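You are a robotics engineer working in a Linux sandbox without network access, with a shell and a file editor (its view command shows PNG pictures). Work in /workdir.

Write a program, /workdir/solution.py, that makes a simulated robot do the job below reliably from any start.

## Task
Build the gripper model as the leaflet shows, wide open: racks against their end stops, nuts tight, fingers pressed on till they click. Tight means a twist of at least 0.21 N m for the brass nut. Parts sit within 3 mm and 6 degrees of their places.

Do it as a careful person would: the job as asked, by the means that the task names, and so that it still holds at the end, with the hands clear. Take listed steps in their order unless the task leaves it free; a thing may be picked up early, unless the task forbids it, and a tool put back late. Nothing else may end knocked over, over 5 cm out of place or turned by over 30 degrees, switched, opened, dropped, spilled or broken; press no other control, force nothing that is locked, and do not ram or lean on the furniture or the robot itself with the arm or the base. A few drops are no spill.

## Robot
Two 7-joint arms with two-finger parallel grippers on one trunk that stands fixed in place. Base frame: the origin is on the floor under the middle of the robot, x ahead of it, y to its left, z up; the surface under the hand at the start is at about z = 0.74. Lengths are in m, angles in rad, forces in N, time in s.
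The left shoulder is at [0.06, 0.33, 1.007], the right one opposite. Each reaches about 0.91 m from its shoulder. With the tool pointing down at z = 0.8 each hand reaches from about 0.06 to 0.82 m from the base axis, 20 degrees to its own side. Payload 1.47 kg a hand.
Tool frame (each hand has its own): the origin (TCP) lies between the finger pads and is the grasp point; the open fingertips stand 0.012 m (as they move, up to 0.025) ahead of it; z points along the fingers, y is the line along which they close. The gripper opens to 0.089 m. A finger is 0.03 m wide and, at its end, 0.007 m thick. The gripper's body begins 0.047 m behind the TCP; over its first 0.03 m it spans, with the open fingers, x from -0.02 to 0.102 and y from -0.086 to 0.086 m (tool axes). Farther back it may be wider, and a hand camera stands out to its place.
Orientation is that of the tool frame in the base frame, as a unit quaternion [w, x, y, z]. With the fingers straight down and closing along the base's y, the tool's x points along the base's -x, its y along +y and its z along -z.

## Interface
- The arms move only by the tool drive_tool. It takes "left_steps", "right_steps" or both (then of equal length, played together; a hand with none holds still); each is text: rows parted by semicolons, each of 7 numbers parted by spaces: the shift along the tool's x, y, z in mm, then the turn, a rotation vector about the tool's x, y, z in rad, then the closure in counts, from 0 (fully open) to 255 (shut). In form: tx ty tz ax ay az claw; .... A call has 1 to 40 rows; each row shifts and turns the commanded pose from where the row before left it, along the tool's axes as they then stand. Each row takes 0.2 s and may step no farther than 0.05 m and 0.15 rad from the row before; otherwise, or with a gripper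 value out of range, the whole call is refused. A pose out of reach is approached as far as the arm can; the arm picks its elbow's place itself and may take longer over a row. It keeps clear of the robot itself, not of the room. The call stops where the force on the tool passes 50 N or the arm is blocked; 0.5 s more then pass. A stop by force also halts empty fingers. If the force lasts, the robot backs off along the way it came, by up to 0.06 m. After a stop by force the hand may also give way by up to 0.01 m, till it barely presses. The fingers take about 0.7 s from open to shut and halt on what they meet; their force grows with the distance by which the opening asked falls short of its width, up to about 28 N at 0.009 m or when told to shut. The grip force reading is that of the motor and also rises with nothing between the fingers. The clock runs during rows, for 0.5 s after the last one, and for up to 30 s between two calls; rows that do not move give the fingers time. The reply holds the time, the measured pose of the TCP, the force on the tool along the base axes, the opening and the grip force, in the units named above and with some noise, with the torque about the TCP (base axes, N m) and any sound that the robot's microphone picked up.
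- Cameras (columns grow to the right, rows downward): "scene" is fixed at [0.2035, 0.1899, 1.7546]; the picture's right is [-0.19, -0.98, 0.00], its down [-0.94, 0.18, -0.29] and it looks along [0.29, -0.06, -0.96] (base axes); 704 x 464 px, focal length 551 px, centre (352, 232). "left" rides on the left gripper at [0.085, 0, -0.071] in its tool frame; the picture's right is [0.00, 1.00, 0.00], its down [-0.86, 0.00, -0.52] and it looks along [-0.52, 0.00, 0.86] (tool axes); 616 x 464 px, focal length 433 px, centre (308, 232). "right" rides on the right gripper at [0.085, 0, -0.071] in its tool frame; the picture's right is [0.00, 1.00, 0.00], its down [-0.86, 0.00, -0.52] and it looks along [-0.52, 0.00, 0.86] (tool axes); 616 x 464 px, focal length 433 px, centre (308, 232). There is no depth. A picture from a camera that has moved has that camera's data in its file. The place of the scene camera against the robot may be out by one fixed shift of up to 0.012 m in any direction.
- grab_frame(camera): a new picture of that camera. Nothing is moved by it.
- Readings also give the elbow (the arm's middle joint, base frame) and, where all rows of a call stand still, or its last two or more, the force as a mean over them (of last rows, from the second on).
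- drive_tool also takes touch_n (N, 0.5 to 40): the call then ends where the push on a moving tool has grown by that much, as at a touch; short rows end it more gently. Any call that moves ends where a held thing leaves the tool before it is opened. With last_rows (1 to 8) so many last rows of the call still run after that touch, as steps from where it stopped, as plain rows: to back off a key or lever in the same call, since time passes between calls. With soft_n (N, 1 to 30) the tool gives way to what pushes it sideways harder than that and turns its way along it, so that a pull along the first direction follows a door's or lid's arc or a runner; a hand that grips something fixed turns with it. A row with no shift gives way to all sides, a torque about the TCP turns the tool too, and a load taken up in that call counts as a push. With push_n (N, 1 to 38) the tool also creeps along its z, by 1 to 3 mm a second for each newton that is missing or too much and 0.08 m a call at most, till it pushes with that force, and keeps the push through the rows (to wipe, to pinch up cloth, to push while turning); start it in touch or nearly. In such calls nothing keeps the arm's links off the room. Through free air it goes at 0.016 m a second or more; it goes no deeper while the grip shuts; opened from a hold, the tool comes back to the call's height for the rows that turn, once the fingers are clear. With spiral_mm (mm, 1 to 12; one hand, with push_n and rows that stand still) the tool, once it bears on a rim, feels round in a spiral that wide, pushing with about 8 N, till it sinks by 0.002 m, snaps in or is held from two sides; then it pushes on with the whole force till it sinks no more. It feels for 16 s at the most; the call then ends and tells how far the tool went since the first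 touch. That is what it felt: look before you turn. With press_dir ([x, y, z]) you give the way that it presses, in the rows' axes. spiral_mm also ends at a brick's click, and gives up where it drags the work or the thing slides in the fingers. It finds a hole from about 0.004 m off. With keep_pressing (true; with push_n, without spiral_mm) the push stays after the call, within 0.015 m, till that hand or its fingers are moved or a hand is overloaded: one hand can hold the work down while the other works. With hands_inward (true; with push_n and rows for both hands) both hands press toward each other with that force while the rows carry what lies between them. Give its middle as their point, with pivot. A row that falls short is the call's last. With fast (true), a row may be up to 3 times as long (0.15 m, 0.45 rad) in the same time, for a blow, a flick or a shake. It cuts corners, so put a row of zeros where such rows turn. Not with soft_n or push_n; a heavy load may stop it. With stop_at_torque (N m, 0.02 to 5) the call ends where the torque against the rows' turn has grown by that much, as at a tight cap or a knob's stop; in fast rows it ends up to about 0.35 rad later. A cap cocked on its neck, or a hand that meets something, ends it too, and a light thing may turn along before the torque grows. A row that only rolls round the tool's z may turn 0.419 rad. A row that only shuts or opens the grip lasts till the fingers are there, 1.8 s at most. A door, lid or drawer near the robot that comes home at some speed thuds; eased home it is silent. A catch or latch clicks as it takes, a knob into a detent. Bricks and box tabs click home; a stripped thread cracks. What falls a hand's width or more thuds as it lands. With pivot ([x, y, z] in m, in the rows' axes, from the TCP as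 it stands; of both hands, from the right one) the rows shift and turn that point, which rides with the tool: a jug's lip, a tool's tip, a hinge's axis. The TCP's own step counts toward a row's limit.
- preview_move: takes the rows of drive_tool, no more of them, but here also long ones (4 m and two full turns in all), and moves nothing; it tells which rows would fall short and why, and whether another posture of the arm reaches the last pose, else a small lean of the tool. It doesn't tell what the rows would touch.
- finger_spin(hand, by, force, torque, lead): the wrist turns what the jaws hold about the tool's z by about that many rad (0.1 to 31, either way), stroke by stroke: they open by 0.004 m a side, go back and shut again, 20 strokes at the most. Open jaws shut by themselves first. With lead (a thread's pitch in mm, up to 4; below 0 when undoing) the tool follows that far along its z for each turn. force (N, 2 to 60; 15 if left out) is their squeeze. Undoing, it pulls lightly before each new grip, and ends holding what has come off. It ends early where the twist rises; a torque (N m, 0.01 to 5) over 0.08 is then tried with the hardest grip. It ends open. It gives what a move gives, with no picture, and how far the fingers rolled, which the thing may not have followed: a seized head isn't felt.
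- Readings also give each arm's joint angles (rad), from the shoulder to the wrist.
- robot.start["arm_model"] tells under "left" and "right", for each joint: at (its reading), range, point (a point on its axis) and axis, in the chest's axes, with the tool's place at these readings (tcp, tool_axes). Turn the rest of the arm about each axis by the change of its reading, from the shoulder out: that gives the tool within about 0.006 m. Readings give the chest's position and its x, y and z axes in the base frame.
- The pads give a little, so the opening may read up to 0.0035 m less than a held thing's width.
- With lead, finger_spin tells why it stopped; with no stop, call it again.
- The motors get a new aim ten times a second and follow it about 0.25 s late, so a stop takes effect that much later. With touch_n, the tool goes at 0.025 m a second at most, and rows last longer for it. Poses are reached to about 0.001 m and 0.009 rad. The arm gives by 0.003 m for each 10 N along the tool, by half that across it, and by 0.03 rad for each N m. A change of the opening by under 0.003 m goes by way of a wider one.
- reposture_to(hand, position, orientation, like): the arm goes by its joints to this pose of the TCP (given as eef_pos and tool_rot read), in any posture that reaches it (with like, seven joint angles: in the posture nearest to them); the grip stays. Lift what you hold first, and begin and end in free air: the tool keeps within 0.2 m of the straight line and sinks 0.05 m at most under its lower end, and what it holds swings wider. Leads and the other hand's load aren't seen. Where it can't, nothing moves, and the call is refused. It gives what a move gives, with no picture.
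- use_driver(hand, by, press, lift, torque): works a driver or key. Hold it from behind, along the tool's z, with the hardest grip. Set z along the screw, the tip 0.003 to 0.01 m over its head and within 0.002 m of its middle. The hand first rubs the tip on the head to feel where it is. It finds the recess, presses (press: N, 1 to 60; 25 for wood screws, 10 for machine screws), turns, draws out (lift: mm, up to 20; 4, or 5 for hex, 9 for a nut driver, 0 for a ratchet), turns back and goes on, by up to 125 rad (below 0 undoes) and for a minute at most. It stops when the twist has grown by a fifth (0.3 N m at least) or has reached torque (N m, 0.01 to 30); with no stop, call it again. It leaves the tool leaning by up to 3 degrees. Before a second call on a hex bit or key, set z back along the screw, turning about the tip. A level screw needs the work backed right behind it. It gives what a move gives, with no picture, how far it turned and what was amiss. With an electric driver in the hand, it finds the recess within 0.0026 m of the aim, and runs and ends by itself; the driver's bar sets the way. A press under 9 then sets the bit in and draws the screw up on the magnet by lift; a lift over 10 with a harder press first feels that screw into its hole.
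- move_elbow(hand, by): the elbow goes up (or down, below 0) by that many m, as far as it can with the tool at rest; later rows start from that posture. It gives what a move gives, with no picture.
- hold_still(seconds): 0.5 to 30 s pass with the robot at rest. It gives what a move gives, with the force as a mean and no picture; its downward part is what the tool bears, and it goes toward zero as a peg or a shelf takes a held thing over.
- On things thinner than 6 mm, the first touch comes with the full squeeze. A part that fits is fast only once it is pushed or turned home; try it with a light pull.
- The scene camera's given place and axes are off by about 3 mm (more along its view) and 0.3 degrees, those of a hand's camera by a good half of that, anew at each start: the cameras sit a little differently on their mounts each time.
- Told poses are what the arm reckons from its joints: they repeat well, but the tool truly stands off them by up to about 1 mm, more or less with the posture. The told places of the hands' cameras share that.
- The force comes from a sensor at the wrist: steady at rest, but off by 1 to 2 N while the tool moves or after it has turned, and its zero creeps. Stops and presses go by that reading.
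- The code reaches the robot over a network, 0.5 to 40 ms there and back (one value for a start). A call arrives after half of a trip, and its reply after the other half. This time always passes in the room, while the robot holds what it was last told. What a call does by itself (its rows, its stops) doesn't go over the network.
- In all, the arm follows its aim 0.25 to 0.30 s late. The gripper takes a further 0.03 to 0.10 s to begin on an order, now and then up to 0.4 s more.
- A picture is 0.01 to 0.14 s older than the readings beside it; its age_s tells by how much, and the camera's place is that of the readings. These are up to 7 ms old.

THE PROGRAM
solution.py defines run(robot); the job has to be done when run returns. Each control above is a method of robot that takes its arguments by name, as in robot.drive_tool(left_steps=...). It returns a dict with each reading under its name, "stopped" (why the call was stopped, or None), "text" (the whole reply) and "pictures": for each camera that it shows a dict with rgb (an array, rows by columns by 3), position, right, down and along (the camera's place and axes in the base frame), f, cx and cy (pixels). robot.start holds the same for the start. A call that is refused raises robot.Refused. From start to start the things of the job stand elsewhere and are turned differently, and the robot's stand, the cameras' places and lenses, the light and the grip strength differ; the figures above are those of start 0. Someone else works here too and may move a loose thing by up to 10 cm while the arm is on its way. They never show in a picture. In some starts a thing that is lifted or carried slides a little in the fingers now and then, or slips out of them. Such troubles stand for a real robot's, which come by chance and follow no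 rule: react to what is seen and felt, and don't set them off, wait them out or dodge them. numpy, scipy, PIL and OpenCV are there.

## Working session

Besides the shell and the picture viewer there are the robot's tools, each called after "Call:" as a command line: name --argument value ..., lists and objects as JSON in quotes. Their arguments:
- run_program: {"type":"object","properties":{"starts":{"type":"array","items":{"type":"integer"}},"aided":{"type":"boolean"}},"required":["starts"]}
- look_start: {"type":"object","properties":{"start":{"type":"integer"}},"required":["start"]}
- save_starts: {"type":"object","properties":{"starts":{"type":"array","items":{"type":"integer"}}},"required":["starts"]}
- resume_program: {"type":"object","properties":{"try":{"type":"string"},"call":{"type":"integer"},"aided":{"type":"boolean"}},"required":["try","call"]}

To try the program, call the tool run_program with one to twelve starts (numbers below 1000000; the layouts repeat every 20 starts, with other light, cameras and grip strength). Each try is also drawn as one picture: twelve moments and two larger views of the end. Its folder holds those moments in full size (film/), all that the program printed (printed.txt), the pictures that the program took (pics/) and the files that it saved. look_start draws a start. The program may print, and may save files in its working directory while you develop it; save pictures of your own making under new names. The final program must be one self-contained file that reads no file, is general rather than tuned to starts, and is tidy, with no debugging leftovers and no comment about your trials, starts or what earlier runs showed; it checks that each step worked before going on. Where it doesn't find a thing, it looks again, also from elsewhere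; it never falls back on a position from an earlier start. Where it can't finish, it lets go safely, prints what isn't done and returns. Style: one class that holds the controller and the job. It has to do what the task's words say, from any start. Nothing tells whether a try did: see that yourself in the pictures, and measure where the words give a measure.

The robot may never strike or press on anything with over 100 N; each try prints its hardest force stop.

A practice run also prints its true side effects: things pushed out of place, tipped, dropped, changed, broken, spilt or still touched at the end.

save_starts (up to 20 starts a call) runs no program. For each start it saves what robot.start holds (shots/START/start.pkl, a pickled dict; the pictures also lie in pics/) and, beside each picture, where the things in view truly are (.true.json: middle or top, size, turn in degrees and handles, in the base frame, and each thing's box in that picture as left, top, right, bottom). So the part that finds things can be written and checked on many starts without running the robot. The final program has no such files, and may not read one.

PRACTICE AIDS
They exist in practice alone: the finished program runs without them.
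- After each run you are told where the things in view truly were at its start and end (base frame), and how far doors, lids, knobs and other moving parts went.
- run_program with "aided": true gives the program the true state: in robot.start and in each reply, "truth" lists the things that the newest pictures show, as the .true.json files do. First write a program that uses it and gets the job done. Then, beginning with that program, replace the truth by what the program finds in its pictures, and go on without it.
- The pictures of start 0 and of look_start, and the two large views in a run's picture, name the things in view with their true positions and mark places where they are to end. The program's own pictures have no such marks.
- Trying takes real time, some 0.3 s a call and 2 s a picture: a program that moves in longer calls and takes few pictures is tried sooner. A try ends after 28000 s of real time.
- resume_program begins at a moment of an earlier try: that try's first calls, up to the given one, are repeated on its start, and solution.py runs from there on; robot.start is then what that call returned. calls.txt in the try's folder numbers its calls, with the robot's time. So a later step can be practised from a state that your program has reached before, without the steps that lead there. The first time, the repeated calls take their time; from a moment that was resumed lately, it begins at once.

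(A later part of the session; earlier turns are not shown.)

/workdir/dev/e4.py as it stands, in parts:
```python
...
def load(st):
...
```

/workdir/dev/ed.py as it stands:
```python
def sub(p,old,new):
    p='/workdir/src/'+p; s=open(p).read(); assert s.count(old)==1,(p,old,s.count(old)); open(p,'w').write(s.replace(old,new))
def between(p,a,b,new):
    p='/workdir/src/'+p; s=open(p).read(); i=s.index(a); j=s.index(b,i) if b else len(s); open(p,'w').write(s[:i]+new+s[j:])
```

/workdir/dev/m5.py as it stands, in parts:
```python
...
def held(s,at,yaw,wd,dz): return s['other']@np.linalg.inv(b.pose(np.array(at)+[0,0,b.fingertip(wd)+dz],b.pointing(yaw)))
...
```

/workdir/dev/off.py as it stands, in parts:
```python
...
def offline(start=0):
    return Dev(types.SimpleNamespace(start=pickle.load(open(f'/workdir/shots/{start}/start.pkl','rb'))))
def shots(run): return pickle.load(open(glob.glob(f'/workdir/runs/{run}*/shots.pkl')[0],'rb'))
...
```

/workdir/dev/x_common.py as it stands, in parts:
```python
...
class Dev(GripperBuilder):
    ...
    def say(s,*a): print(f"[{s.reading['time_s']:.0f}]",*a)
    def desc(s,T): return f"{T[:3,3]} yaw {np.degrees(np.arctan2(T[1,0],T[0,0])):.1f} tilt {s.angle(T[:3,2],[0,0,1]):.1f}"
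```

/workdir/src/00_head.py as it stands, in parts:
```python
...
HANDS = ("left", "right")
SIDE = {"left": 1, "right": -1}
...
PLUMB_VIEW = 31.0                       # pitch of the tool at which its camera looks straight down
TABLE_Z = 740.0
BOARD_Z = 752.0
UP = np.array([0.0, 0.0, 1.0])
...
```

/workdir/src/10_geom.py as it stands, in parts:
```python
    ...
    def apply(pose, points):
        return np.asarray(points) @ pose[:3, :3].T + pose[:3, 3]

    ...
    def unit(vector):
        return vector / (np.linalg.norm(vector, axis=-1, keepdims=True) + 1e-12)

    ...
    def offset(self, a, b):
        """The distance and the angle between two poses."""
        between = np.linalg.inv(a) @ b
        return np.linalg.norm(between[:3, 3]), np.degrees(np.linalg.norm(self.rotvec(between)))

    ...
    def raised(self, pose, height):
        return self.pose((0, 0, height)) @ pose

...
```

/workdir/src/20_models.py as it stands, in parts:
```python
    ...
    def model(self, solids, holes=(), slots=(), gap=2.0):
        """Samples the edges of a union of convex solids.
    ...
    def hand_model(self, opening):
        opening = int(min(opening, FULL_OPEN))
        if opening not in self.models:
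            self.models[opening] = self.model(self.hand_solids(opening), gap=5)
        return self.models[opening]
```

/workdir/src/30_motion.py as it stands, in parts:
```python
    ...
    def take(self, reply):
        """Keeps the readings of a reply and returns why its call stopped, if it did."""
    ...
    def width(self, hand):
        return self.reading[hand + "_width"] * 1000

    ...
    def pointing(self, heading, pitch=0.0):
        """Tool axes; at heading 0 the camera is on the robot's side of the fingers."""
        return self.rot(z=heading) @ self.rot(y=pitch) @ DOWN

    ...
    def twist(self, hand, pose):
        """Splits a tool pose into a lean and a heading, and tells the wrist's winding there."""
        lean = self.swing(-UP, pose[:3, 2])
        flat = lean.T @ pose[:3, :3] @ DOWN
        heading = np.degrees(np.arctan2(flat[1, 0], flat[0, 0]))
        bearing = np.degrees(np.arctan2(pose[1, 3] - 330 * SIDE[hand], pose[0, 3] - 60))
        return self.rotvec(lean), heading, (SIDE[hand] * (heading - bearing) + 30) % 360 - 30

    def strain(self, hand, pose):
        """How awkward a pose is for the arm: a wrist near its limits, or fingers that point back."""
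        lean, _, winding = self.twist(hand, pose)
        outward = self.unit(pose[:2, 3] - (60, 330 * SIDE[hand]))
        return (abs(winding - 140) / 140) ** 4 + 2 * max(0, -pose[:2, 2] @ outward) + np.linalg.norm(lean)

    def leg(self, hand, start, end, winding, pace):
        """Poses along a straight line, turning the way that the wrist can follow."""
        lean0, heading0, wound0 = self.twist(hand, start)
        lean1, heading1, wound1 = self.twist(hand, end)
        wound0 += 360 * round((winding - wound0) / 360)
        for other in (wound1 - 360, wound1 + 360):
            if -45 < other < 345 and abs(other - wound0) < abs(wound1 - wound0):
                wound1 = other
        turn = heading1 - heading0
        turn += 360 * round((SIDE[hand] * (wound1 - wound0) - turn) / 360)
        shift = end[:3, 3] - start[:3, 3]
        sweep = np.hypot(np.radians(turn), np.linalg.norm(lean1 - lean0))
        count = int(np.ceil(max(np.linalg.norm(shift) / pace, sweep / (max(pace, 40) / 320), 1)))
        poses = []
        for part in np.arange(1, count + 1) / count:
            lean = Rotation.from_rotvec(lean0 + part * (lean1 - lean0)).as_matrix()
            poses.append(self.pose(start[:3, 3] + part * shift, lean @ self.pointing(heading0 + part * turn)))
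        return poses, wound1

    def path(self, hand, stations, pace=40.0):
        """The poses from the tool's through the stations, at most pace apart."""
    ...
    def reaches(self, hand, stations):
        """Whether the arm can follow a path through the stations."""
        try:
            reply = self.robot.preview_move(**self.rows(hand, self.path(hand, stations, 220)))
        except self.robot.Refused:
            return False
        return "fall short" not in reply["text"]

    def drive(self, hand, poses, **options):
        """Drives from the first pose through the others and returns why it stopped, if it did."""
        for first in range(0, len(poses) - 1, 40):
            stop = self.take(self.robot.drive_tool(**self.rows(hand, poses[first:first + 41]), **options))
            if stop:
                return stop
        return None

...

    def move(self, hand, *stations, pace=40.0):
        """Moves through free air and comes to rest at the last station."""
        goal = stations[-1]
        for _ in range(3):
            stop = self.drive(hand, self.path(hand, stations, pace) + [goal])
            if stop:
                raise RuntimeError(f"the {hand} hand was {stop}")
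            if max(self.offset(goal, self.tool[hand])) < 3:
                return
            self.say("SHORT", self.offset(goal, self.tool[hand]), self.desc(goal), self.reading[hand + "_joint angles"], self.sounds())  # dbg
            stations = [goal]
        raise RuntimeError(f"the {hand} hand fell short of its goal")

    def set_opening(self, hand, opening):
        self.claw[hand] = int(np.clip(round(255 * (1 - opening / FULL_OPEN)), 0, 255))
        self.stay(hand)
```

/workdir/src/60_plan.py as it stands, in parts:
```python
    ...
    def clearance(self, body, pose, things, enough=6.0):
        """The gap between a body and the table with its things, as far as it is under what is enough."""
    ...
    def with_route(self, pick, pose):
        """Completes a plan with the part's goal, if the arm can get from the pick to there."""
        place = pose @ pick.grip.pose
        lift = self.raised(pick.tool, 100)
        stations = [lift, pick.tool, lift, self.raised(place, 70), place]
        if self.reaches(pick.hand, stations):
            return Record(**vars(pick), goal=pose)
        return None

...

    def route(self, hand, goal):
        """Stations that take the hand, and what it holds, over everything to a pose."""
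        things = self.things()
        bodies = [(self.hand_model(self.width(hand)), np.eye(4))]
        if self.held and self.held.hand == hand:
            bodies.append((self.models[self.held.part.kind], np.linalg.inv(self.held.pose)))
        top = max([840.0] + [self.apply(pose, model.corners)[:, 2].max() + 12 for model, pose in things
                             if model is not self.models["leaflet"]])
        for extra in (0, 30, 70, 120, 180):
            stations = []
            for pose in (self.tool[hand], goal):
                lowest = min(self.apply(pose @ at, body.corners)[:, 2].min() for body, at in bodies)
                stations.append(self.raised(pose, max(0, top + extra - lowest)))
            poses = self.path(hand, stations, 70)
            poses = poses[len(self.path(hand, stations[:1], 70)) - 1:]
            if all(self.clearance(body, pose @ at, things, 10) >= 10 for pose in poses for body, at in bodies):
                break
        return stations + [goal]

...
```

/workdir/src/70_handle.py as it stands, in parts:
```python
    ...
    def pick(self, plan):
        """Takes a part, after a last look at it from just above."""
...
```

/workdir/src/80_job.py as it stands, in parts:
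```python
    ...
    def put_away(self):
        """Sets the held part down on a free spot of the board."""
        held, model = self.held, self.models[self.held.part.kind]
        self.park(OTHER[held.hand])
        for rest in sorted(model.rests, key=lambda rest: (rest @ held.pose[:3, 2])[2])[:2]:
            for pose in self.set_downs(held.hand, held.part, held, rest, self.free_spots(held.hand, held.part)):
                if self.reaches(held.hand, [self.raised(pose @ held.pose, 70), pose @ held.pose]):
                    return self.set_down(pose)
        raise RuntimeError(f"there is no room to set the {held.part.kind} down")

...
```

```bash
cd /workdir && cat dev/ed.py; cat src/10_geom.py; cat src/50_find.py
```

```text
def sub(p,old,new):
    p='/workdir/src/'+p; s=open(p).read(); assert s.count(old)==1,(p,old,s.count(old)); open(p,'w').write(s.replace(old,new))
def between(p,a,b,new):
    p='/workdir/src/'+p; s=open(p).read(); i=s.index(a); j=s.index(b,i) if b else len(s); open(p,'w').write(s[:i]+new+s[j:])
    # ------------------------------------------------------------------ geometry

    @staticmethod
    def pose(at=(0, 0, 0), axes=None):
        pose = np.eye(4)
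        pose[:3, 3] = at
        if axes is not None:
            pose[:3, :3] = axes
        return pose

    @staticmethod
    def rot(x=0.0, y=0.0, z=0.0):
        return Rotation.from_rotvec(np.radians([x, y, z])).as_matrix()

    @staticmethod
    def rotvec(axes):
        return Rotation.from_matrix(axes[:3, :3]).as_rotvec()

    @staticmethod
    def apply(pose, points):
        return np.asarray(points) @ pose[:3, :3].T + pose[:3, 3]

    @staticmethod
    def unit(vector):
        return vector / (np.linalg.norm(vector, axis=-1, keepdims=True) + 1e-12)

    @staticmethod
    def angle(a, b):
        return np.degrees(np.arctan2(np.linalg.norm(np.cross(a, b)), np.dot(a, b)))

    def offset(self, a, b):
        """The distance and the angle between two poses."""
        between = np.linalg.inv(a) @ b
        return np.linalg.norm(between[:3, 3]), np.degrees(np.linalg.norm(self.rotvec(between)))

    def turned(self, x=0.0, y=0.0, z=0.0):
        return self.pose(axes=self.rot(x, y, z))

    def raised(self, pose, height):
        return self.pose((0, 0, height)) @ pose

    def nudged(self, pose, step):
        """The pose shifted by step[:3] and turned about its own origin by step[3:]."""
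        return self.pose(pose[:3, 3] + step[:3], Rotation.from_rotvec(step[3:]).as_matrix() @ pose[:3, :3])

    def swing(self, a, b):
        """The shortest rotation that takes direction a to direction b."""
        axis = np.cross(a, b) + 1e-9 * np.cross(a, (0.6, 0.8, 0))
        return self.rot(*(axis / np.linalg.norm(axis) * self.angle(a, b)))

    @staticmethod
    def box(x0, x1, y0, y1, z0, z1):
        return np.array(list(product((x0, x1), (y0, y1), (z0, z1))), float)

    @staticmethod
    def loft(x, *levels):
        """Rectangular sections (z, half length, half width) centred on (x, 0)."""
        return np.array([(x + a * dx, b * dy, z) for z, dx, dy in levels for a in (-1, 1) for b in (-1, 1)], float)

    @staticmethod
    def lathe(x, y, sides, *levels):
        """Round sections (z, radius) centred on (x, y)."""
        turn = np.arange(sides) * 2 * np.pi / sides
        return np.array([(x + r * np.cos(a), y + r * np.sin(a), z) for z, r in levels for a in turn])

    @staticmethod
    def faces(corners):
        """The face planes (normal, offset) of a convex solid; inside is negative."""
        planes = ConvexHull(corners).equations
        return planes[np.unique(planes.round(3) + 0.0, axis=0, return_index=True)[1]]

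    @staticmethod
    def placed(solids, pose):
        back = np.linalg.inv(pose)
        return [planes @ back for planes in solids]

    @staticmethod
    def distance(points, planes):
        """How far points lie outside a convex solid, at the least."""
        return (points @ planes[:, :3].T + planes[:, 3]).max(-1)

    @staticmethod
    def hidden(points, eye, solids, grown=-0.15):
        """Which points are hidden from the eye by one of the solids."""
        result = np.zeros(len(points), bool)
        for planes in solids:
            near = (points @ planes[:, :3].T + planes[:, 3] - grown).astype(np.float32)
            far = (eye @ planes[:, :3].T + planes[:, 3] - grown).astype(np.float32)
            cross = near / (near - far + 1e-9)
            enter = np.where(near > 0, np.where(far > 0, 2, cross), 0).max(1)
            leave = np.where((near <= 0) & (far > 0), cross, 1).min(1)
            result |= enter < leave
        return result


    # --------------------------------------------------------------- recognition

    @staticmethod
    def rise(values, low, high):
        return np.clip((values - low) / (high - low), 0, 1)

    @staticmethod
    def tones(rgb):
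        """Lightness, warmth and greenness of each pixel, as logarithms."""
        red, green, blue = cv2.split(np.log(cv2.GaussianBlur(rgb.astype(np.float32), (0, 0), 0.9) + 6))
        return cv2.merge([(red + green + blue) / 3, red - blue, green - (red + blue) / 2])

    def sample(self, view, image, points):
        """An image's values at the points; not a number outside it."""
        pixels = self.project(view, points).astype(np.float32)
        return cv2.remap(image, pixels, None, cv2.INTER_NEAREST, borderValue=(np.nan,) * 3)

    def ray(self, view, pixels):
        local = np.concatenate([(pixels - view.centre) / view.focal, np.ones_like(pixels[..., :1])], -1)
        return self.unit(local @ view.pose[:3, :3].T)

    def on_level(self, view, pixels, z):
        """Where the rays through pixels meet a level plane."""
        rays, eye = self.ray(view, np.asarray(pixels, float)), view.pose[:3, 3]
        return eye + rays * (z - eye[2]) / np.minimum(rays[..., 2:], -0.05)

    def silhouette(self, view, solids, pose, margin=0, corner=0, shape=None):
        """The mask of placed solids, in the picture or in a window of it."""
        mask = np.zeros(view.rgb.shape[:2] if shape is None else shape, np.uint8)
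        pixels = np.round((self.project(view, self.apply(pose, np.vstack(solids))) - corner) * 8)
        pixels = np.clip(pixels, -1e5, 1e5).astype(np.int32)
        for points in np.split(pixels, np.cumsum([len(solid) for solid in solids])[:-1]):
            outline = cv2.convexHull(points)
            cv2.fillConvexPoly(mask, outline, 1, shift=3)
            if margin:
                cv2.polylines(mask, [outline], True, 1, 2 * margin, shift=3)
        return mask

    def colour(self, view):
        """Adds maps of the kit's colours to a view, judged against the board as this camera sees it."""
        tones = self.tones(view.rgb)
        if view.camera not in self.board_tone:
            grid = self.apply(self.board, [list(product(range(-140, 141, 10), range(-310, 311, 10), [0]))])
            seen = self.sample(view, tones, grid)[0]
            seen = seen[np.abs(seen[:, 0] - np.nanpercentile(seen[:, 0], 65)) < 0.25]
            self.board_tone[view.camera] = np.median(seen, 0)
        light, warm, green = cv2.split(tones - self.board_tone[view.camera])
        ground = (np.abs(light) < 0.4) & (np.abs(green) < 0.04) & (np.abs(np.abs(warm - 0.3) - 0.3) < 0.1)
        light = light - (np.median(light[ground]) if ground.any() else 0)
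        rise = self.rise
        neutral = rise(warm, 0.47, 0.37) * rise(warm, -0.15, -0.05)
        strong = rise(warm, 0.76, 0.95)
        yellow = rise(green / np.maximum(warm, 0.5), 0.15, 0.22)
        beside = self.on_table(view) & ~self.silhouette(view, self.models["board"].solids, self.board, 2).astype(bool)
        tinted = np.maximum(rise(green, -0.025, -0.05), beside * rise(green, 0.08, 0.05))
        view.maps = {
            "pale": neutral * np.maximum(rise(light, 0.13, 0.25), tinted * rise(light, -0.4, -0.2)),
            "dark": rise(3 * np.clip(warm, 0, 0.14) - light, 0.55, 0.9) * neutral * rise(green, 0.12, 0.06),
            "blue": rise(warm, -0.18, -0.33),
            "orange": strong * (1 - 0.8 * yellow),
            "brass": strong * (0.2 + 0.8 * yellow)}
        view.maps["any"] = np.max([*view.maps.values(), strong, rise(green, 0.08, 0.14)], 0)
        self.blank(view, view.of_fingers, view.maps)
        return view

    @staticmethod
    def blank(view, mask, colours):
        for colour in colours:
            view.maps[colour][mask > 0] = UNDECIDED

    def on_table(self, view):
        """Which pixels of a view show the table, near the board and not behind the leaflet."""
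        high, wide = view.rgb.shape[:2]
        points = self.on_level(view, np.dstack(np.meshgrid(np.arange(0.5, wide, 2), np.arange(0.5, high, 2))), TABLE_Z)
        x, y, _ = np.moveaxis(self.apply(np.linalg.inv(self.board), points), -1, 0)
        free = (x > self.front_edge) & (x < 300) & (np.abs(y) < 500)
        if self.leaflet is not None:
            x, y, _ = np.moveaxis(self.apply(np.linalg.inv(self.leaflet), points), -1, 0)
            free &= (x < -2) | (np.abs(y) > 215 + 0.3 * x)
        return cv2.resize(free.astype(np.uint8), (wide, high)) > 0

    def confine(self, view):
        """Colours a view and leaves undecided what lies off the open table."""
        self.blank(self.colour(view), ~self.on_table(view), view.maps)
        return view

    def explain(self, views, kind, pose):
        """Takes a known thing out of the views' maps."""
        for view in views:
            self.blank(view, self.silhouette(view, self.models[kind].solids, pose, 3), (COLOUR[kind], "any"))

    @staticmethod
    def plan_points(z):
        x, y = np.meshgrid(np.arange(*PLAN_X, CELL), np.arange(*PLAN_Y, CELL), indexing="ij")
        return np.dstack([x, y, np.full_like(x, z)]).astype(float)

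    def from_above(self, views, images, z):
        """Merges images of the views into one plan of a level, undecided where none shows it."""
        points = self.plan_points(z)
        layers = np.array([self.sample(view, np.where(view.of_fingers, np.nan, image).astype(np.float32), points)
                           for view, image in zip(views, images)])
        return ((np.nansum(layers, 0) + 0.01 * UNDECIDED) / (np.isfinite(layers).sum(0) + 0.01)).astype(np.float32)

    def find_slab(self, plan, z, inner, outer, yaws):
        """The pose at which a rectangle stands out most from a rim round it in a plan, and by how much."""
        reach = int(np.hypot(*np.abs(outer).reshape(2, 2).max(1)) / CELL)
        padded = cv2.copyMakeBorder(plan, *[reach] * 4, cv2.BORDER_CONSTANT, value=UNDECIDED)
        cells = np.dstack(np.mgrid[-reach:reach + 1, -reach:reach + 1]) * CELL
        found = []
        for yaw in yaws:
            x, y = np.moveaxis(cells @ self.rot(z=yaw)[:2, :2], -1, 0)
            inside, around = ((x0 < x) & (x < x1) & (y0 < y) & (y < y1) for x0, x1, y0, y1 in (inner, outer))
            rim = around & ~inside
            kernel = (inside / inside.sum() - rim / rim.sum()).astype(np.float32)
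            _, best, _, (column, row) = cv2.minMaxLoc(cv2.matchTemplate(padded, kernel, cv2.TM_CCORR))
            found.append((best, self.pose((PLAN_X[0] + CELL * row, PLAN_Y[0] + CELL * column, z), self.rot(z=yaw))))
        return max(found, key=lambda one: one[0])

    def wood(self, views, z):
        """A plan of where the warm wood of the table shows."""
        images = []
        for view in views:
            warm = self.tones(view.rgb)[..., 1]
            middle = np.percentile(warm, (15, 90)).mean()
            images.append(self.rise(warm, middle - 0.1, middle + 0.1))
        return self.from_above(views, images, z)

    def find_board(self, views):
        contrast, pose = self.find_slab(1 - self.wood(views, BOARD_Z), BOARD_Z, (-150, 150, -320, 320),
                                        (-170, 170, -340, 340), range(-15, 16, 3))
        pose, score = self.fit(self.models["board"], pose, views, (8, 8, 0.001, 0.001, 0.001, 3))
        self.say("board", self.desc(pose), round(contrast, 2), round(score, 2))  # dbg
        return pose if contrast > 0.5 else None

    def find_surroundings(self, views):
        """Finds the table's front edge and the foot of the leaflet."""
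        x, y, _ = np.moveaxis(self.apply(np.linalg.inv(self.board), self.plan_points(TABLE_Z)), -1, 0)
        wood = self.wood(views, TABLE_Z)
        self.front_edge = next((edge for edge in range(-160, -300, -CELL)
                                if wood[(np.abs(x - edge + 4) < 2) & (np.abs(y) < 320)].mean() < 0.4), -300)
        pale = self.from_above(views, [view.maps["pale"] for view in views], TABLE_Z) * (x > 100)
        contrast, pose = self.find_slab(pale, TABLE_Z, (0, 12, -210, 210), (-10, 12, -240, 240), range(-30, 31, 2))
        self.leaflet = pose if contrast > 0.3 else None
        self.say("edge", self.front_edge, "leaflet", self.desc(pose), round(contrast, 2))  # dbg

    def find_housing(self, views):
        level = BOARD_Z + 46
        dark = self.from_above(views, [view.maps["any" if self.built else "dark"] for view in views], level - 20)
        contrast, pose = self.find_slab(dark, level, (-80, 80, -62, 62), (-105, 105, -87, 87), range(0, 180, 6))
        pose, score = self.fit(self.assembly(), pose, views, (8, 8, 0.001, 0.001, 0.001, 6), reaches=(12, 10, 8, 6, 4, 3, 2))
        self.say("housing", self.desc(pose), round(contrast, 2), round(score, 2))  # dbg
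        return pose if contrast > 0.25 else None

    def find_clutter(self, views):
        """Blocks for the unknown things beside the board."""
        points = self.plan_points(TABLE_Z + 7)
        beside = (np.abs(self.apply(np.linalg.inv(self.board), points)[..., :2]) > (154, 324)).any(-1)
        mask = (self.from_above(views, [view.maps["any"] for view in views], TABLE_Z + 7) > 0.6) & beside
        mask = cv2.morphologyEx(mask.astype(np.uint8), cv2.MORPH_OPEN, np.ones((4, 4), np.uint8))
        count, labels = cv2.connectedComponents(mask)
        clutter = []
        for label in range(1, count):
            cells = points[labels == label]
            outline = cells[ConvexHull(cells[:, :2]).vertices]
            height = np.clip(0.4 * CELL * np.sqrt(len(cells)), 14, 50)
            clutter.append(self.model([np.vstack([outline - 7 * UP, outline + (height - 7) * UP])], gap=5))
        return clutter

    def match_outline(self, kind, pose, view, reach):
        """Slides a silhouette over its colour's map; returns the best contrast and the pixel of its middle there."""
        model, values = self.models[kind], view.maps[COLOUR[kind]]
        pixels = self.project(view, self.apply(pose, np.vstack([model.middle, model.corners])))
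        low, high = pixels.min(0).astype(int) - 6, pixels.max(0).astype(int) + 7
        if (high - low).max() > 600:
            return 0.0, pixels[0]
        shift = np.float32([[1, 0, reach - low[0]], [0, 1, reach - low[1]]])
        window = cv2.warpAffine(values, shift, high - low + 2 * reach, flags=cv2.INTER_NEAREST, borderValue=UNDECIDED)
        inside = self.silhouette(view, model.solids, pose, corner=low, shape=(high - low)[::-1])
        rim = cv2.dilate(inside, np.ones((9, 9), np.uint8)) - inside
        kernel = (inside / inside.sum() - rim / rim.sum()).astype(np.float32)
        _, best, _, at = cv2.minMaxLoc(cv2.matchTemplate(window, kernel, cv2.TM_CCORR))
        return best, pixels[0] + at - reach

    def propose(self, kind, axes, spot, radius, views):
        """Where near a spot a part so turned suits its colour best in the views, and how well."""
        model = self.models[kind]
        pose = self.lying(model, axes, spot, spot[2])
        middle = self.apply(pose, model.middle)
        normal, right, contrast = np.diag([1e-4, 1e-4, 0.01]), np.zeros(3), 0
        for view in views:
            eye = view.pose[:3, 3] - middle
            best, pixel = self.match_outline(kind, pose, view, int(radius * view.focal / np.linalg.norm(eye)))
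            ray = self.ray(view, pixel)
            across = best ** 2 * (np.eye(3) - np.outer(ray, ray))
            normal, right, contrast = normal + across, right + across @ eye, contrast + best
        return contrast, self.pose(np.linalg.solve(normal, right)) @ pose

    def shade(self, view, pose, hollow, rim):
        """How light a view shows a part's points in a hollow against those on its rim."""
        hollow, rim = (np.nan_to_num(self.sample(view, view.grey, self.apply(pose, points[None]))).mean() + 2
                       for points in (hollow, rim))
        return hollow / rim

    def colour_match(self, kind, pose, view):
        """How well a part at a pose stands out by its colour, and a ring by its dark bore too."""
        contrast = self.match_outline(kind, pose, view, 1)[0]
        if kind != "ring":
            return contrast
        z = 8 * ((view.pose[:3, 3] - pose[:3, 3]) @ pose[:3, 2] > 4)
        shade = self.shade(view, pose, self.lathe(0, 0, 12, (z, 1), (z, 3)), self.lathe(0, 0, 12, (z, 6), (z, 9)))
        return (contrast + max(0, 1 - shade)) / 2

    def judge(self, kind, pose, views, slack, cover, reaches=(8, 6, 4, 3, 2, 2)):
        """Fits a part from a guess; the score counts its edges and its colour alike."""
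        pose, edges = self.fit(self.models[kind], pose, views, slack, cover=cover, reaches=reaches)
        contrasts = sorted(self.colour_match(kind, pose, view) for view in views)
        return Record(kind=kind, pose=pose, score=(edges + np.mean(contrasts[-2:])) / 2, views=views)

    def tippings(self, kind, spot):
        """The turns by which a part at a spot may be tipped over the board's edge."""
        model, local = self.models[kind], self.apply(np.linalg.inv(self.board), spot)[:2]
        near = np.abs(np.abs(local) - (150, 320)) < np.max(model.high - model.low) / 2 + 6
        edges = [np.cross(UP, self.board[:3, axis]) * np.sign(local[axis]) for axis in np.nonzero(near)[0]]
        return [self.rot(*edge * angle) for edge in edges for angle in (20, 40, 58)]

    def recognise(self, kind, spot, radius, searched, views, cover, tries, guesses=()):
        """The best fit of a kind of part near a spot, from its outline in the searched views and from guesses."""
        model, best = self.models[kind], self.best_fit(kind, guesses, views, cover)
        for turns in ([np.eye(3)], self.tippings(kind, spot)):
            options = [max((self.propose(kind, turn @ axes, spot, radius, searched) for axes in rest),
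                           key=lambda option: option[0]) for turn in turns for rest in model.attitudes]
            poses = [pose for _, pose in sorted(options, key=lambda option: -option[0])[:tries]]
            best = max(best, self.best_fit(kind, poses, views, cover), key=lambda part: part.score)
            if best.score > (0.6 if model.size > 60 else 0.9):
                break
        return self.settle(best, cover) if best.score else best

    def best_fit(self, kind, guesses, views, cover):
        parts = [Record(score=0)]
        for pose in guesses:
            seeing = [view for view in views if len(self.visible(self.models[kind], pose, view)) > 12]
            if seeing:
                parts.append(self.judge(kind, pose, seeing, (8, 8, 6, 8, 8, 10), cover))
        return max(parts, key=lambda part: part.score)

    def settle(self, part, cover):
        """The part laid flat on its floor, unless that suits the views worse."""
        model, axes = self.models[part.kind], part.pose[:3, :3]
        axes = self.swing(max((axes @ rest[2] for rest in model.rests), key=lambda up: up[2]), UP) @ axes
        floor = self.floor_at(self.apply(part.pose, model.weight_at))
        flat = self.judge(part.kind, self.lying(model, axes, self.centre(part), floor), part.views,
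                          (4, 4, 0.3, 0.05, 0.05, 5), cover, (6, 4, 3, 2, 2))
        outline = self.apply(part.pose, model.middle + 1.15 * (model.corners - model.middle))
        propped = len({self.floor_at(corner) for corner in outline}) > 1
        return flat if flat.score > part.score - (0.05 if propped else 0.2) else part

    def blobs(self, view, colour):
        """Yields the spot, the radius and the area of each unexplained patch of a colour."""
        mask = cv2.morphologyEx((view.maps[colour] > 0.5).astype(np.uint8), cv2.MORPH_OPEN, np.ones((3, 3), np.uint8))
        for x, y, wide, high, pixels in cv2.connectedComponentsWithStats(mask)[2][1:]:
            spot = self.floor_under(view, np.array([x + wide / 2, y + high / 2]))
            scale = np.linalg.norm(view.pose[:3, 3] - spot) / view.focal
            yield spot, max(wide, high) * scale / 2, pixels * scale ** 2

    def bores(self, view):
        """The pixels of the unexplained dark spots that are of the size of a ring's bore."""
        size = 9 * view.focal / np.linalg.norm(self.on_level(view, view.centre, BOARD_Z) - view.pose[:3, 3])
        kernel = np.ones((int(1.3 * size) | 1,) * 2, np.uint8)
        sunk = cv2.morphologyEx(self.tones(view.rgb)[..., 0], cv2.MORPH_BLACKHAT, kernel) > 0.4
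        _, _, stats, middles = cv2.connectedComponentsWithStats(np.uint8(sunk & (view.maps["any"] != UNDECIDED)))
        return middles[(stats[:, 4] > 0.15 * size ** 2) & (stats[:, 2:4].max(1) < 1.4 * size)]

    def floor_under(self, view, pixel):
        """The point on the housing, the board or the table over which a small thing seen at a pixel lies."""
        for level in (self.housing[2, 3], BOARD_Z):
            floor = self.floor_at(self.on_level(view, pixel, level + 8))
            if floor >= level:
                break
        return self.on_level(view, pixel, floor + 8) - 8 * UP

    def cover(self, but=None):
        """The solids of the kit that may hide something."""
        kit = [(self.models[part.kind], part.pose) for part in self.loose if part is not but]
        return [planes for model, pose in kit + [(self.assembly(), self.housing)]
                for planes in self.placed(model.planes, pose)]

    def by_colour(self, kind, views, cover):
        """Things in wide views that have the colour and roughly the size of a kind of part, fitted as such."""
        _, width, length = np.sort(self.models[kind].high - self.models[kind].low)
        parts = []
        for view in views:
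            for spot, radius, area in self.blobs(view, COLOUR[kind]):
                tried = [part.score for part in parts if self.apart(part, spot) < 10]
                if 0.22 < area / (width * length) < 6 and len(tried) < 2 and max(tried, default=0) < 0.65:
                    part = self.recognise(kind, spot, min(max(radius - width / 2, 0) + 10, 70), [view], views, cover, 2)
                    parts += [part] * bool(part.score)
        return parts

    def by_bore(self, views, cover):
        """Rings fitted round dark spots, for a ring can mirror what is round it and show no colour of its own."""
        parts = []
        for view in views:
            for pixel in self.bores(view):
                spot = self.floor_under(view, pixel)
                guesses = [self.lying(self.models["ring"], axes, spot, spot[2])
                           for axes in [np.eye(3)] + self.tippings("ring", spot)]
                faces = [self.apply(pose, 8 * UP) for pose in guesses]
                guesses = [self.pose(self.on_level(view, pixel, face[2]) - face) @ pose for pose, face in zip(guesses, faces)]
                parts.append(self.best_fit("ring", guesses, views, cover))
        return [part for part in parts if part.score]

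    def candidates(self, kinds, views):
        """What may be parts of these kinds in wide views, the likeliest first."""
        cover = self.cover()
        parts = [part for kind in dict.fromkeys(kinds) for part in self.by_colour(kind, views, cover)]
        if "ring" in kinds:
            parts += self.by_bore(views, cover)
        for step in [step for step in self.to_do[:1] if step.kind in kinds and step.failures]:
            guesses = [self.housing @ self.raised(step.seat, height) for height in (0, 6, 12)]
            parts += [part for part in [self.best_fit(step.kind, guesses, views, cover)] if part.score]
        for part in parts:
            part.score += 0.12 * (part.kind == "pinion")
            if any(self.overlap(part, decoy) for decoy in self.decoys if decoy.kind == part.kind):
                part.score /= 2
        return sorted(parts, key=lambda part: -part.score)

    def centre(self, part):
        return self.apply(part.pose, self.models[part.kind].middle)

    def apart(self, part, point):
        return np.linalg.norm((self.centre(part) - point)[:2])

    def overlap(self, part, other):
        """Whether a good share of a part, seen from above, lies on another."""
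        points, outline = (self.apply(one.pose, self.models[one.kind].points)[:, :2] for one in (part, other))
        return np.mean(np.linalg.norm(points[::4, None] - outline[::2], axis=2).min(1) < 6) > 0.4
```

```bash
cd /workdir/dev && cp -r ../src ../src_017 && cat > e20.py <<'E'
from ed import *
sub('00_head.py','''TABLE_Z = 740.0
''','''SHOULDER = {hand: np.array([60.0, 330 * SIDE[hand], 1007]) for hand in HANDS}
EASY_STRETCH = 615.0                    # from shoulder to wrist; the arm is straight at 649
REST_JOINTS = [-0.19, -0.72, -0.23, 2.36, -0.15, 1.49, -0.87]
TABLE_Z = 740.0
''')
sub('30_motion.py','''        bearing = np.degrees(np.arctan2(pose[1, 3] - 330 * SIDE[hand], pose[0, 3] - 60))
''','''        bearing = np.degrees(np.arctan2(*(pose[:3, 3] - SHOULDER[hand])[1::-1]))
''')
between('30_motion.py','    def strain(','    def leg(','''    def stretch(self, hand, pose):
        """How far the wrist is from the shoulder at a tool pose."""
        x, y, z = self.apply(np.linalg.inv(pose), SHOULDER[hand])
        return np.hypot(np.hypot(x, y) - 76, z + 247)

    def strain(self, hand, pose):
        """How awkward a pose is for the arm: a wrist near its limits, fingers that point back, or a long reach."""
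        lean, _, winding = self.twist(hand, pose)
        outward = self.unit((pose[:3, 3] - SHOULDER[hand])[:2])
        return ((abs(winding - 140) / 140) ** 4 + 2 * max(0, -pose[:2, 2] @ outward) + np.linalg.norm(lean)
                + max(0, self.stretch(hand, pose) - EASY_STRETCH) / 15)

''')
between('30_motion.py','    def move(','    def set_opening(','''    def follow(self, hand, stations, pace=40.0):
        """Moves through free air and tells whether the tool came to rest at the last station."""
        goal = stations[-1]
        for way in (stations, [goal], [goal]):
            stop = self.drive(hand, self.path(hand, way, pace) + [goal])
            if stop:
                raise RuntimeError(f"the {hand} hand was {stop}")
            miss = max(self.offset(goal, self.tool[hand]))
            if miss > 6: self.say("SHORT", round(miss), self.desc(goal), self.desc(self.tool[hand]), self.reading[hand + "_joint angles"], round(self.stretch(hand, self.tool[hand])), self.reading["text"][:300])  # dbg
            if not 3 < miss < 10:
                break
        return miss <= 3

    def move(self, hand, *stations, pace=40.0):
        if not self.follow(hand, stations, pace):
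            raise RuntimeError(f"the {hand} hand fell short of its goal")

''')
between('60_plan.py','    def route(',None,'''    def lifted(self, hand, pose, height):
        """A tool pose raised, and drawn toward the shoulder as far as the arm's length asks."""
        inward = self.unit((SHOULDER[hand] - pose[:3, 3]) * (1, 1, 0))
        longest = max(self.stretch(hand, pose), EASY_STRETCH)
        poses = [self.pose(height * UP + drawn * inward) @ pose for drawn in range(0, 150, 5)]
        return next((one for one in poses if self.stretch(hand, one) <= longest + 0.1), poses[-1])

    def route(self, hand, goal):
        """Stations that take the hand, and what it holds, over everything to a pose."""
        things = self.things()
        bodies = [(self.hand_model(self.width(hand)), np.eye(4))]
        if self.held and self.held.hand == hand:
            bodies.append((self.models[self.held.part.kind], np.linalg.inv(self.held.pose)))
        top = max([840.0] + [self.apply(pose, model.corners)[:, 2].max() + 12 for model, pose in things
                             if model is not self.models["leaflet"]])
        for extra in (0, 30, 70, 120, 180):
            stations = []
            for pose in (self.tool[hand], goal):
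                lowest = min(self.apply(pose @ at, body.corners)[:, 2].min() for body, at in bodies)
                stations.append(self.lifted(hand, pose, max(0, top + extra - lowest)))
            poses = self.path(hand, stations, 70)
            poses = poses[len(self.path(hand, stations[:1], 70)) - 1:]
            if all(self.clearance(body, pose @ at, things, 10) >= 10 for pose in poses for body, at in bodies):
                break
        return stations + [goal]

    def travel(self, hand, goal):
        """Takes a hand to a pose; an arm that runs into its limits starts anew from its usual posture."""
        if self.follow(hand, self.route(hand, goal)):
            return
        rest = self.rest_pose(hand)
        self.follow(hand, self.route(hand, rest))
        if self.tool[hand][2, 3] > 950:
            x, y, z, w = Rotation.from_matrix(rest[:3, :3]).as_quat().tolist()
            self.take(self.robot.reposture_to(hand=hand, position=(rest[:3, 3] / 1000).tolist(),
                                              orientation=[w, x, y, z], like=REST_JOINTS))
        self.move(hand, *self.route(hand, goal))

    def rest_pose(self, hand):
        return self.pose((300, 470 * SIDE[hand], 1060), self.pointing(150 * SIDE[hand]))

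    def park(self, hand):
        """Puts a hand out of the way."""
        if self.offset(self.tool[hand], self.rest_pose(hand))[0] > 20:
            self.travel(hand, self.rest_pose(hand))
''')
sub('60_plan.py','''        lift = self.raised(pick.tool, 100)
        stations = [lift, pick.tool, lift, self.raised(place, 70), place]
        if self.reaches(pick.hand, stations):
''','''        lift = self.lifted(pick.hand, pick.tool, 120)
        stations = [lift, pick.tool, lift, self.lifted(pick.hand, place, 70), place]
        if self.stretch(pick.hand, pick.tool) < EASY_STRETCH + 22 and self.reaches(pick.hand, stations):
''')
sub('80_job.py','''[self.raised(pose @ held.pose, 70), pose @ held.pose]''','''[self.lifted(held.hand, pose @ held.pose, 70), pose @ held.pose]''')
E
python3 e20.py; cat g3.py; cat > s1.py <<'E'
from off import *
b=offline()
for f in sorted(glob.glob('../runs/01[67]_start*/shots.pkl')):
    S=pickle.load(open(f,'rb'))
    X=sorted([(round(b.stretch(s['cam'],s['tool'])),s['tag'],s['cam'],round(s['time'])) for s in S])[::-1]
    print(f[8:19],X[:2],[x for x in X if x[1].startswith('pick')][:3])
E
python3 s1.py
```

```text
from off import *
b=offline()
def lay(k):
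    D=pickle.load(open(f'/workdir/dev/lay{k}.pkl','rb')); b.board,b.housing,b.leaflet,b.front_edge,b.clutter=D['board'],D['housing'],D['leaflet'],D['edge'],D['clutter']; b.built=[]; b.loose=[]
    t=[t for t in D['T'] if 'board' in t['name']][0]; b.board=b.pose((*(np.array(t['centre'][:2])*1000),752))
    for kind,pose in D['loose']:
        p=Record(kind=kind,pose=pose); m=b.models[kind]
        t=min([t for t in D['T'] if NAMES.get(t['name'])==kind],key=lambda t:np.linalg.norm(np.array(t['centre'])*1000-b.centre(p))); c=np.array(t['centre'])*1000
        R=pose[:3,:3]
        if t['tilt']<3: R=b.rot(z=t['yaw']+90*(kind=='cover'))
        elif abs(t['tilt']-90)<3:
            R=b.swing(max((R@r[2] for r in m.rests[:] if abs(r[2,2])<.1),key=lambda u:u[2]),UP)@R
        else:
            loc=(c-b.board[:3,3])[:2]; ax=np.argmin(np.abs(np.abs(loc)-(150,320))); e=np.cross(UP,np.eye(3)[ax])*np.sign(loc[ax])
            if kind in('ring','nut','pinion'): R=b.rot(*e*t['tilt'])
        p.pose=b.pose(c-R@m.middle,R); p.tilt=t['tilt']; b.loose.append(p)
if __name__=='__main__':
  for k in map(int,sys.argv[1:]):
    lay(k); out=[]
    for step in b.steps():
        part=[p for p in b.loose if p.kind==step.kind][0]; m=b.models[part.kind]; hand=b.hands_for(part)[0]
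        G=[g for g,u in zip(m.grips,b.usable(m,part.pose[:3,:3])) if u]
        P=list(b.picks(hand,part,G))
        if len(P)<6 or P[0].play<16: out.append((part.kind,b.centre(part).round().tolist(),part.tilt,len(P),P and (P[0].play,round(float(P[0].grip.cost),1))))
        b.loose.remove(part)
    print(k,out,flush=True)
016_start43 [(631, 'pick ring', 'right', 183), (509, 'inspect cover', 'right', 628)] [(631, 'pick ring', 'right', 183), (508, 'pick cover', 'right', 634), (460, 'pick nut', 'left', 677)]
016_start45 [(510, 'find_slot pad', 'left', 988), (487, 'inspect pad', 'left', 152)] [(466, 'pick pad', 'left', 996), (465, 'pick bar', 'left', 248), (456, 'pick cover', 'right', 412)]
016_start48 [(649, 'inspect ring', 'left', 141), (626, 'inspect ring', 'left', 136)] [(541, 'pick bar', 'right', 278), (386, 'pick ring', 'left', 208), (328, 'pick pinion', 'right', 246)]
016_start50 [(538, 'inspect pinion', 'right', 179), (523, 'pick pinion', 'right', 187)] [(523, 'pick pinion', 'right', 187), (458, 'pick bar', 'left', 225), (445, 'pick bar', 'right', 271)]
016_start53 [(548, 'pick bar', 'right', 231), (545, 'inspect bar', 'left', 272)] [(548, 'pick bar', 'right', 231), (534, 'pick finger', 'left', 809), (515, 'pick bar', 'left', 278)]
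017_start60 [(621, 'find_slot pad', 'right', 1766), (604, 'pick nut', 'right', 1172)] [(604, 'pick nut', 'right', 1172), (548, 'pick pad', 'right', 1770), (540, 'pick bar', 'right', 243)]
017_start61 [(649, 'pick pad', 'right', 1365), (611, 'find_slot pad', 'right', 1352)] [(649, 'pick pad', 'right', 1365), (501, 'pick pad', 'left', 1314), (421, 'pick pinion', 'right', 209)]
017_start67 [(617, 'hover rack', 'right', 341), (613, 'sits_well rack', 'right', 352)] [(609, 'pick cover', 'right', 366), (529, 'pick bar', 'right', 218), (495, 'pick pad', 'right', 831)]
017_start68 [(648, 'inspect ring', 'left', 141), (609, 'hover finger', 'right', 935)] [(542, 'pick cover', 'left', 441), (541, 'pick bar', 'right', 255), (535, 'pick bar', 'left', 298)]
017_start78 [(637, 'pick cover', 'right', 700), (625, 'inspect bar', 'left', 346)] [(637, 'pick cover', 'right', 700), (621, 'pick nut', 'right', 922), (595, 'pick bar', 'left', 460)]
```

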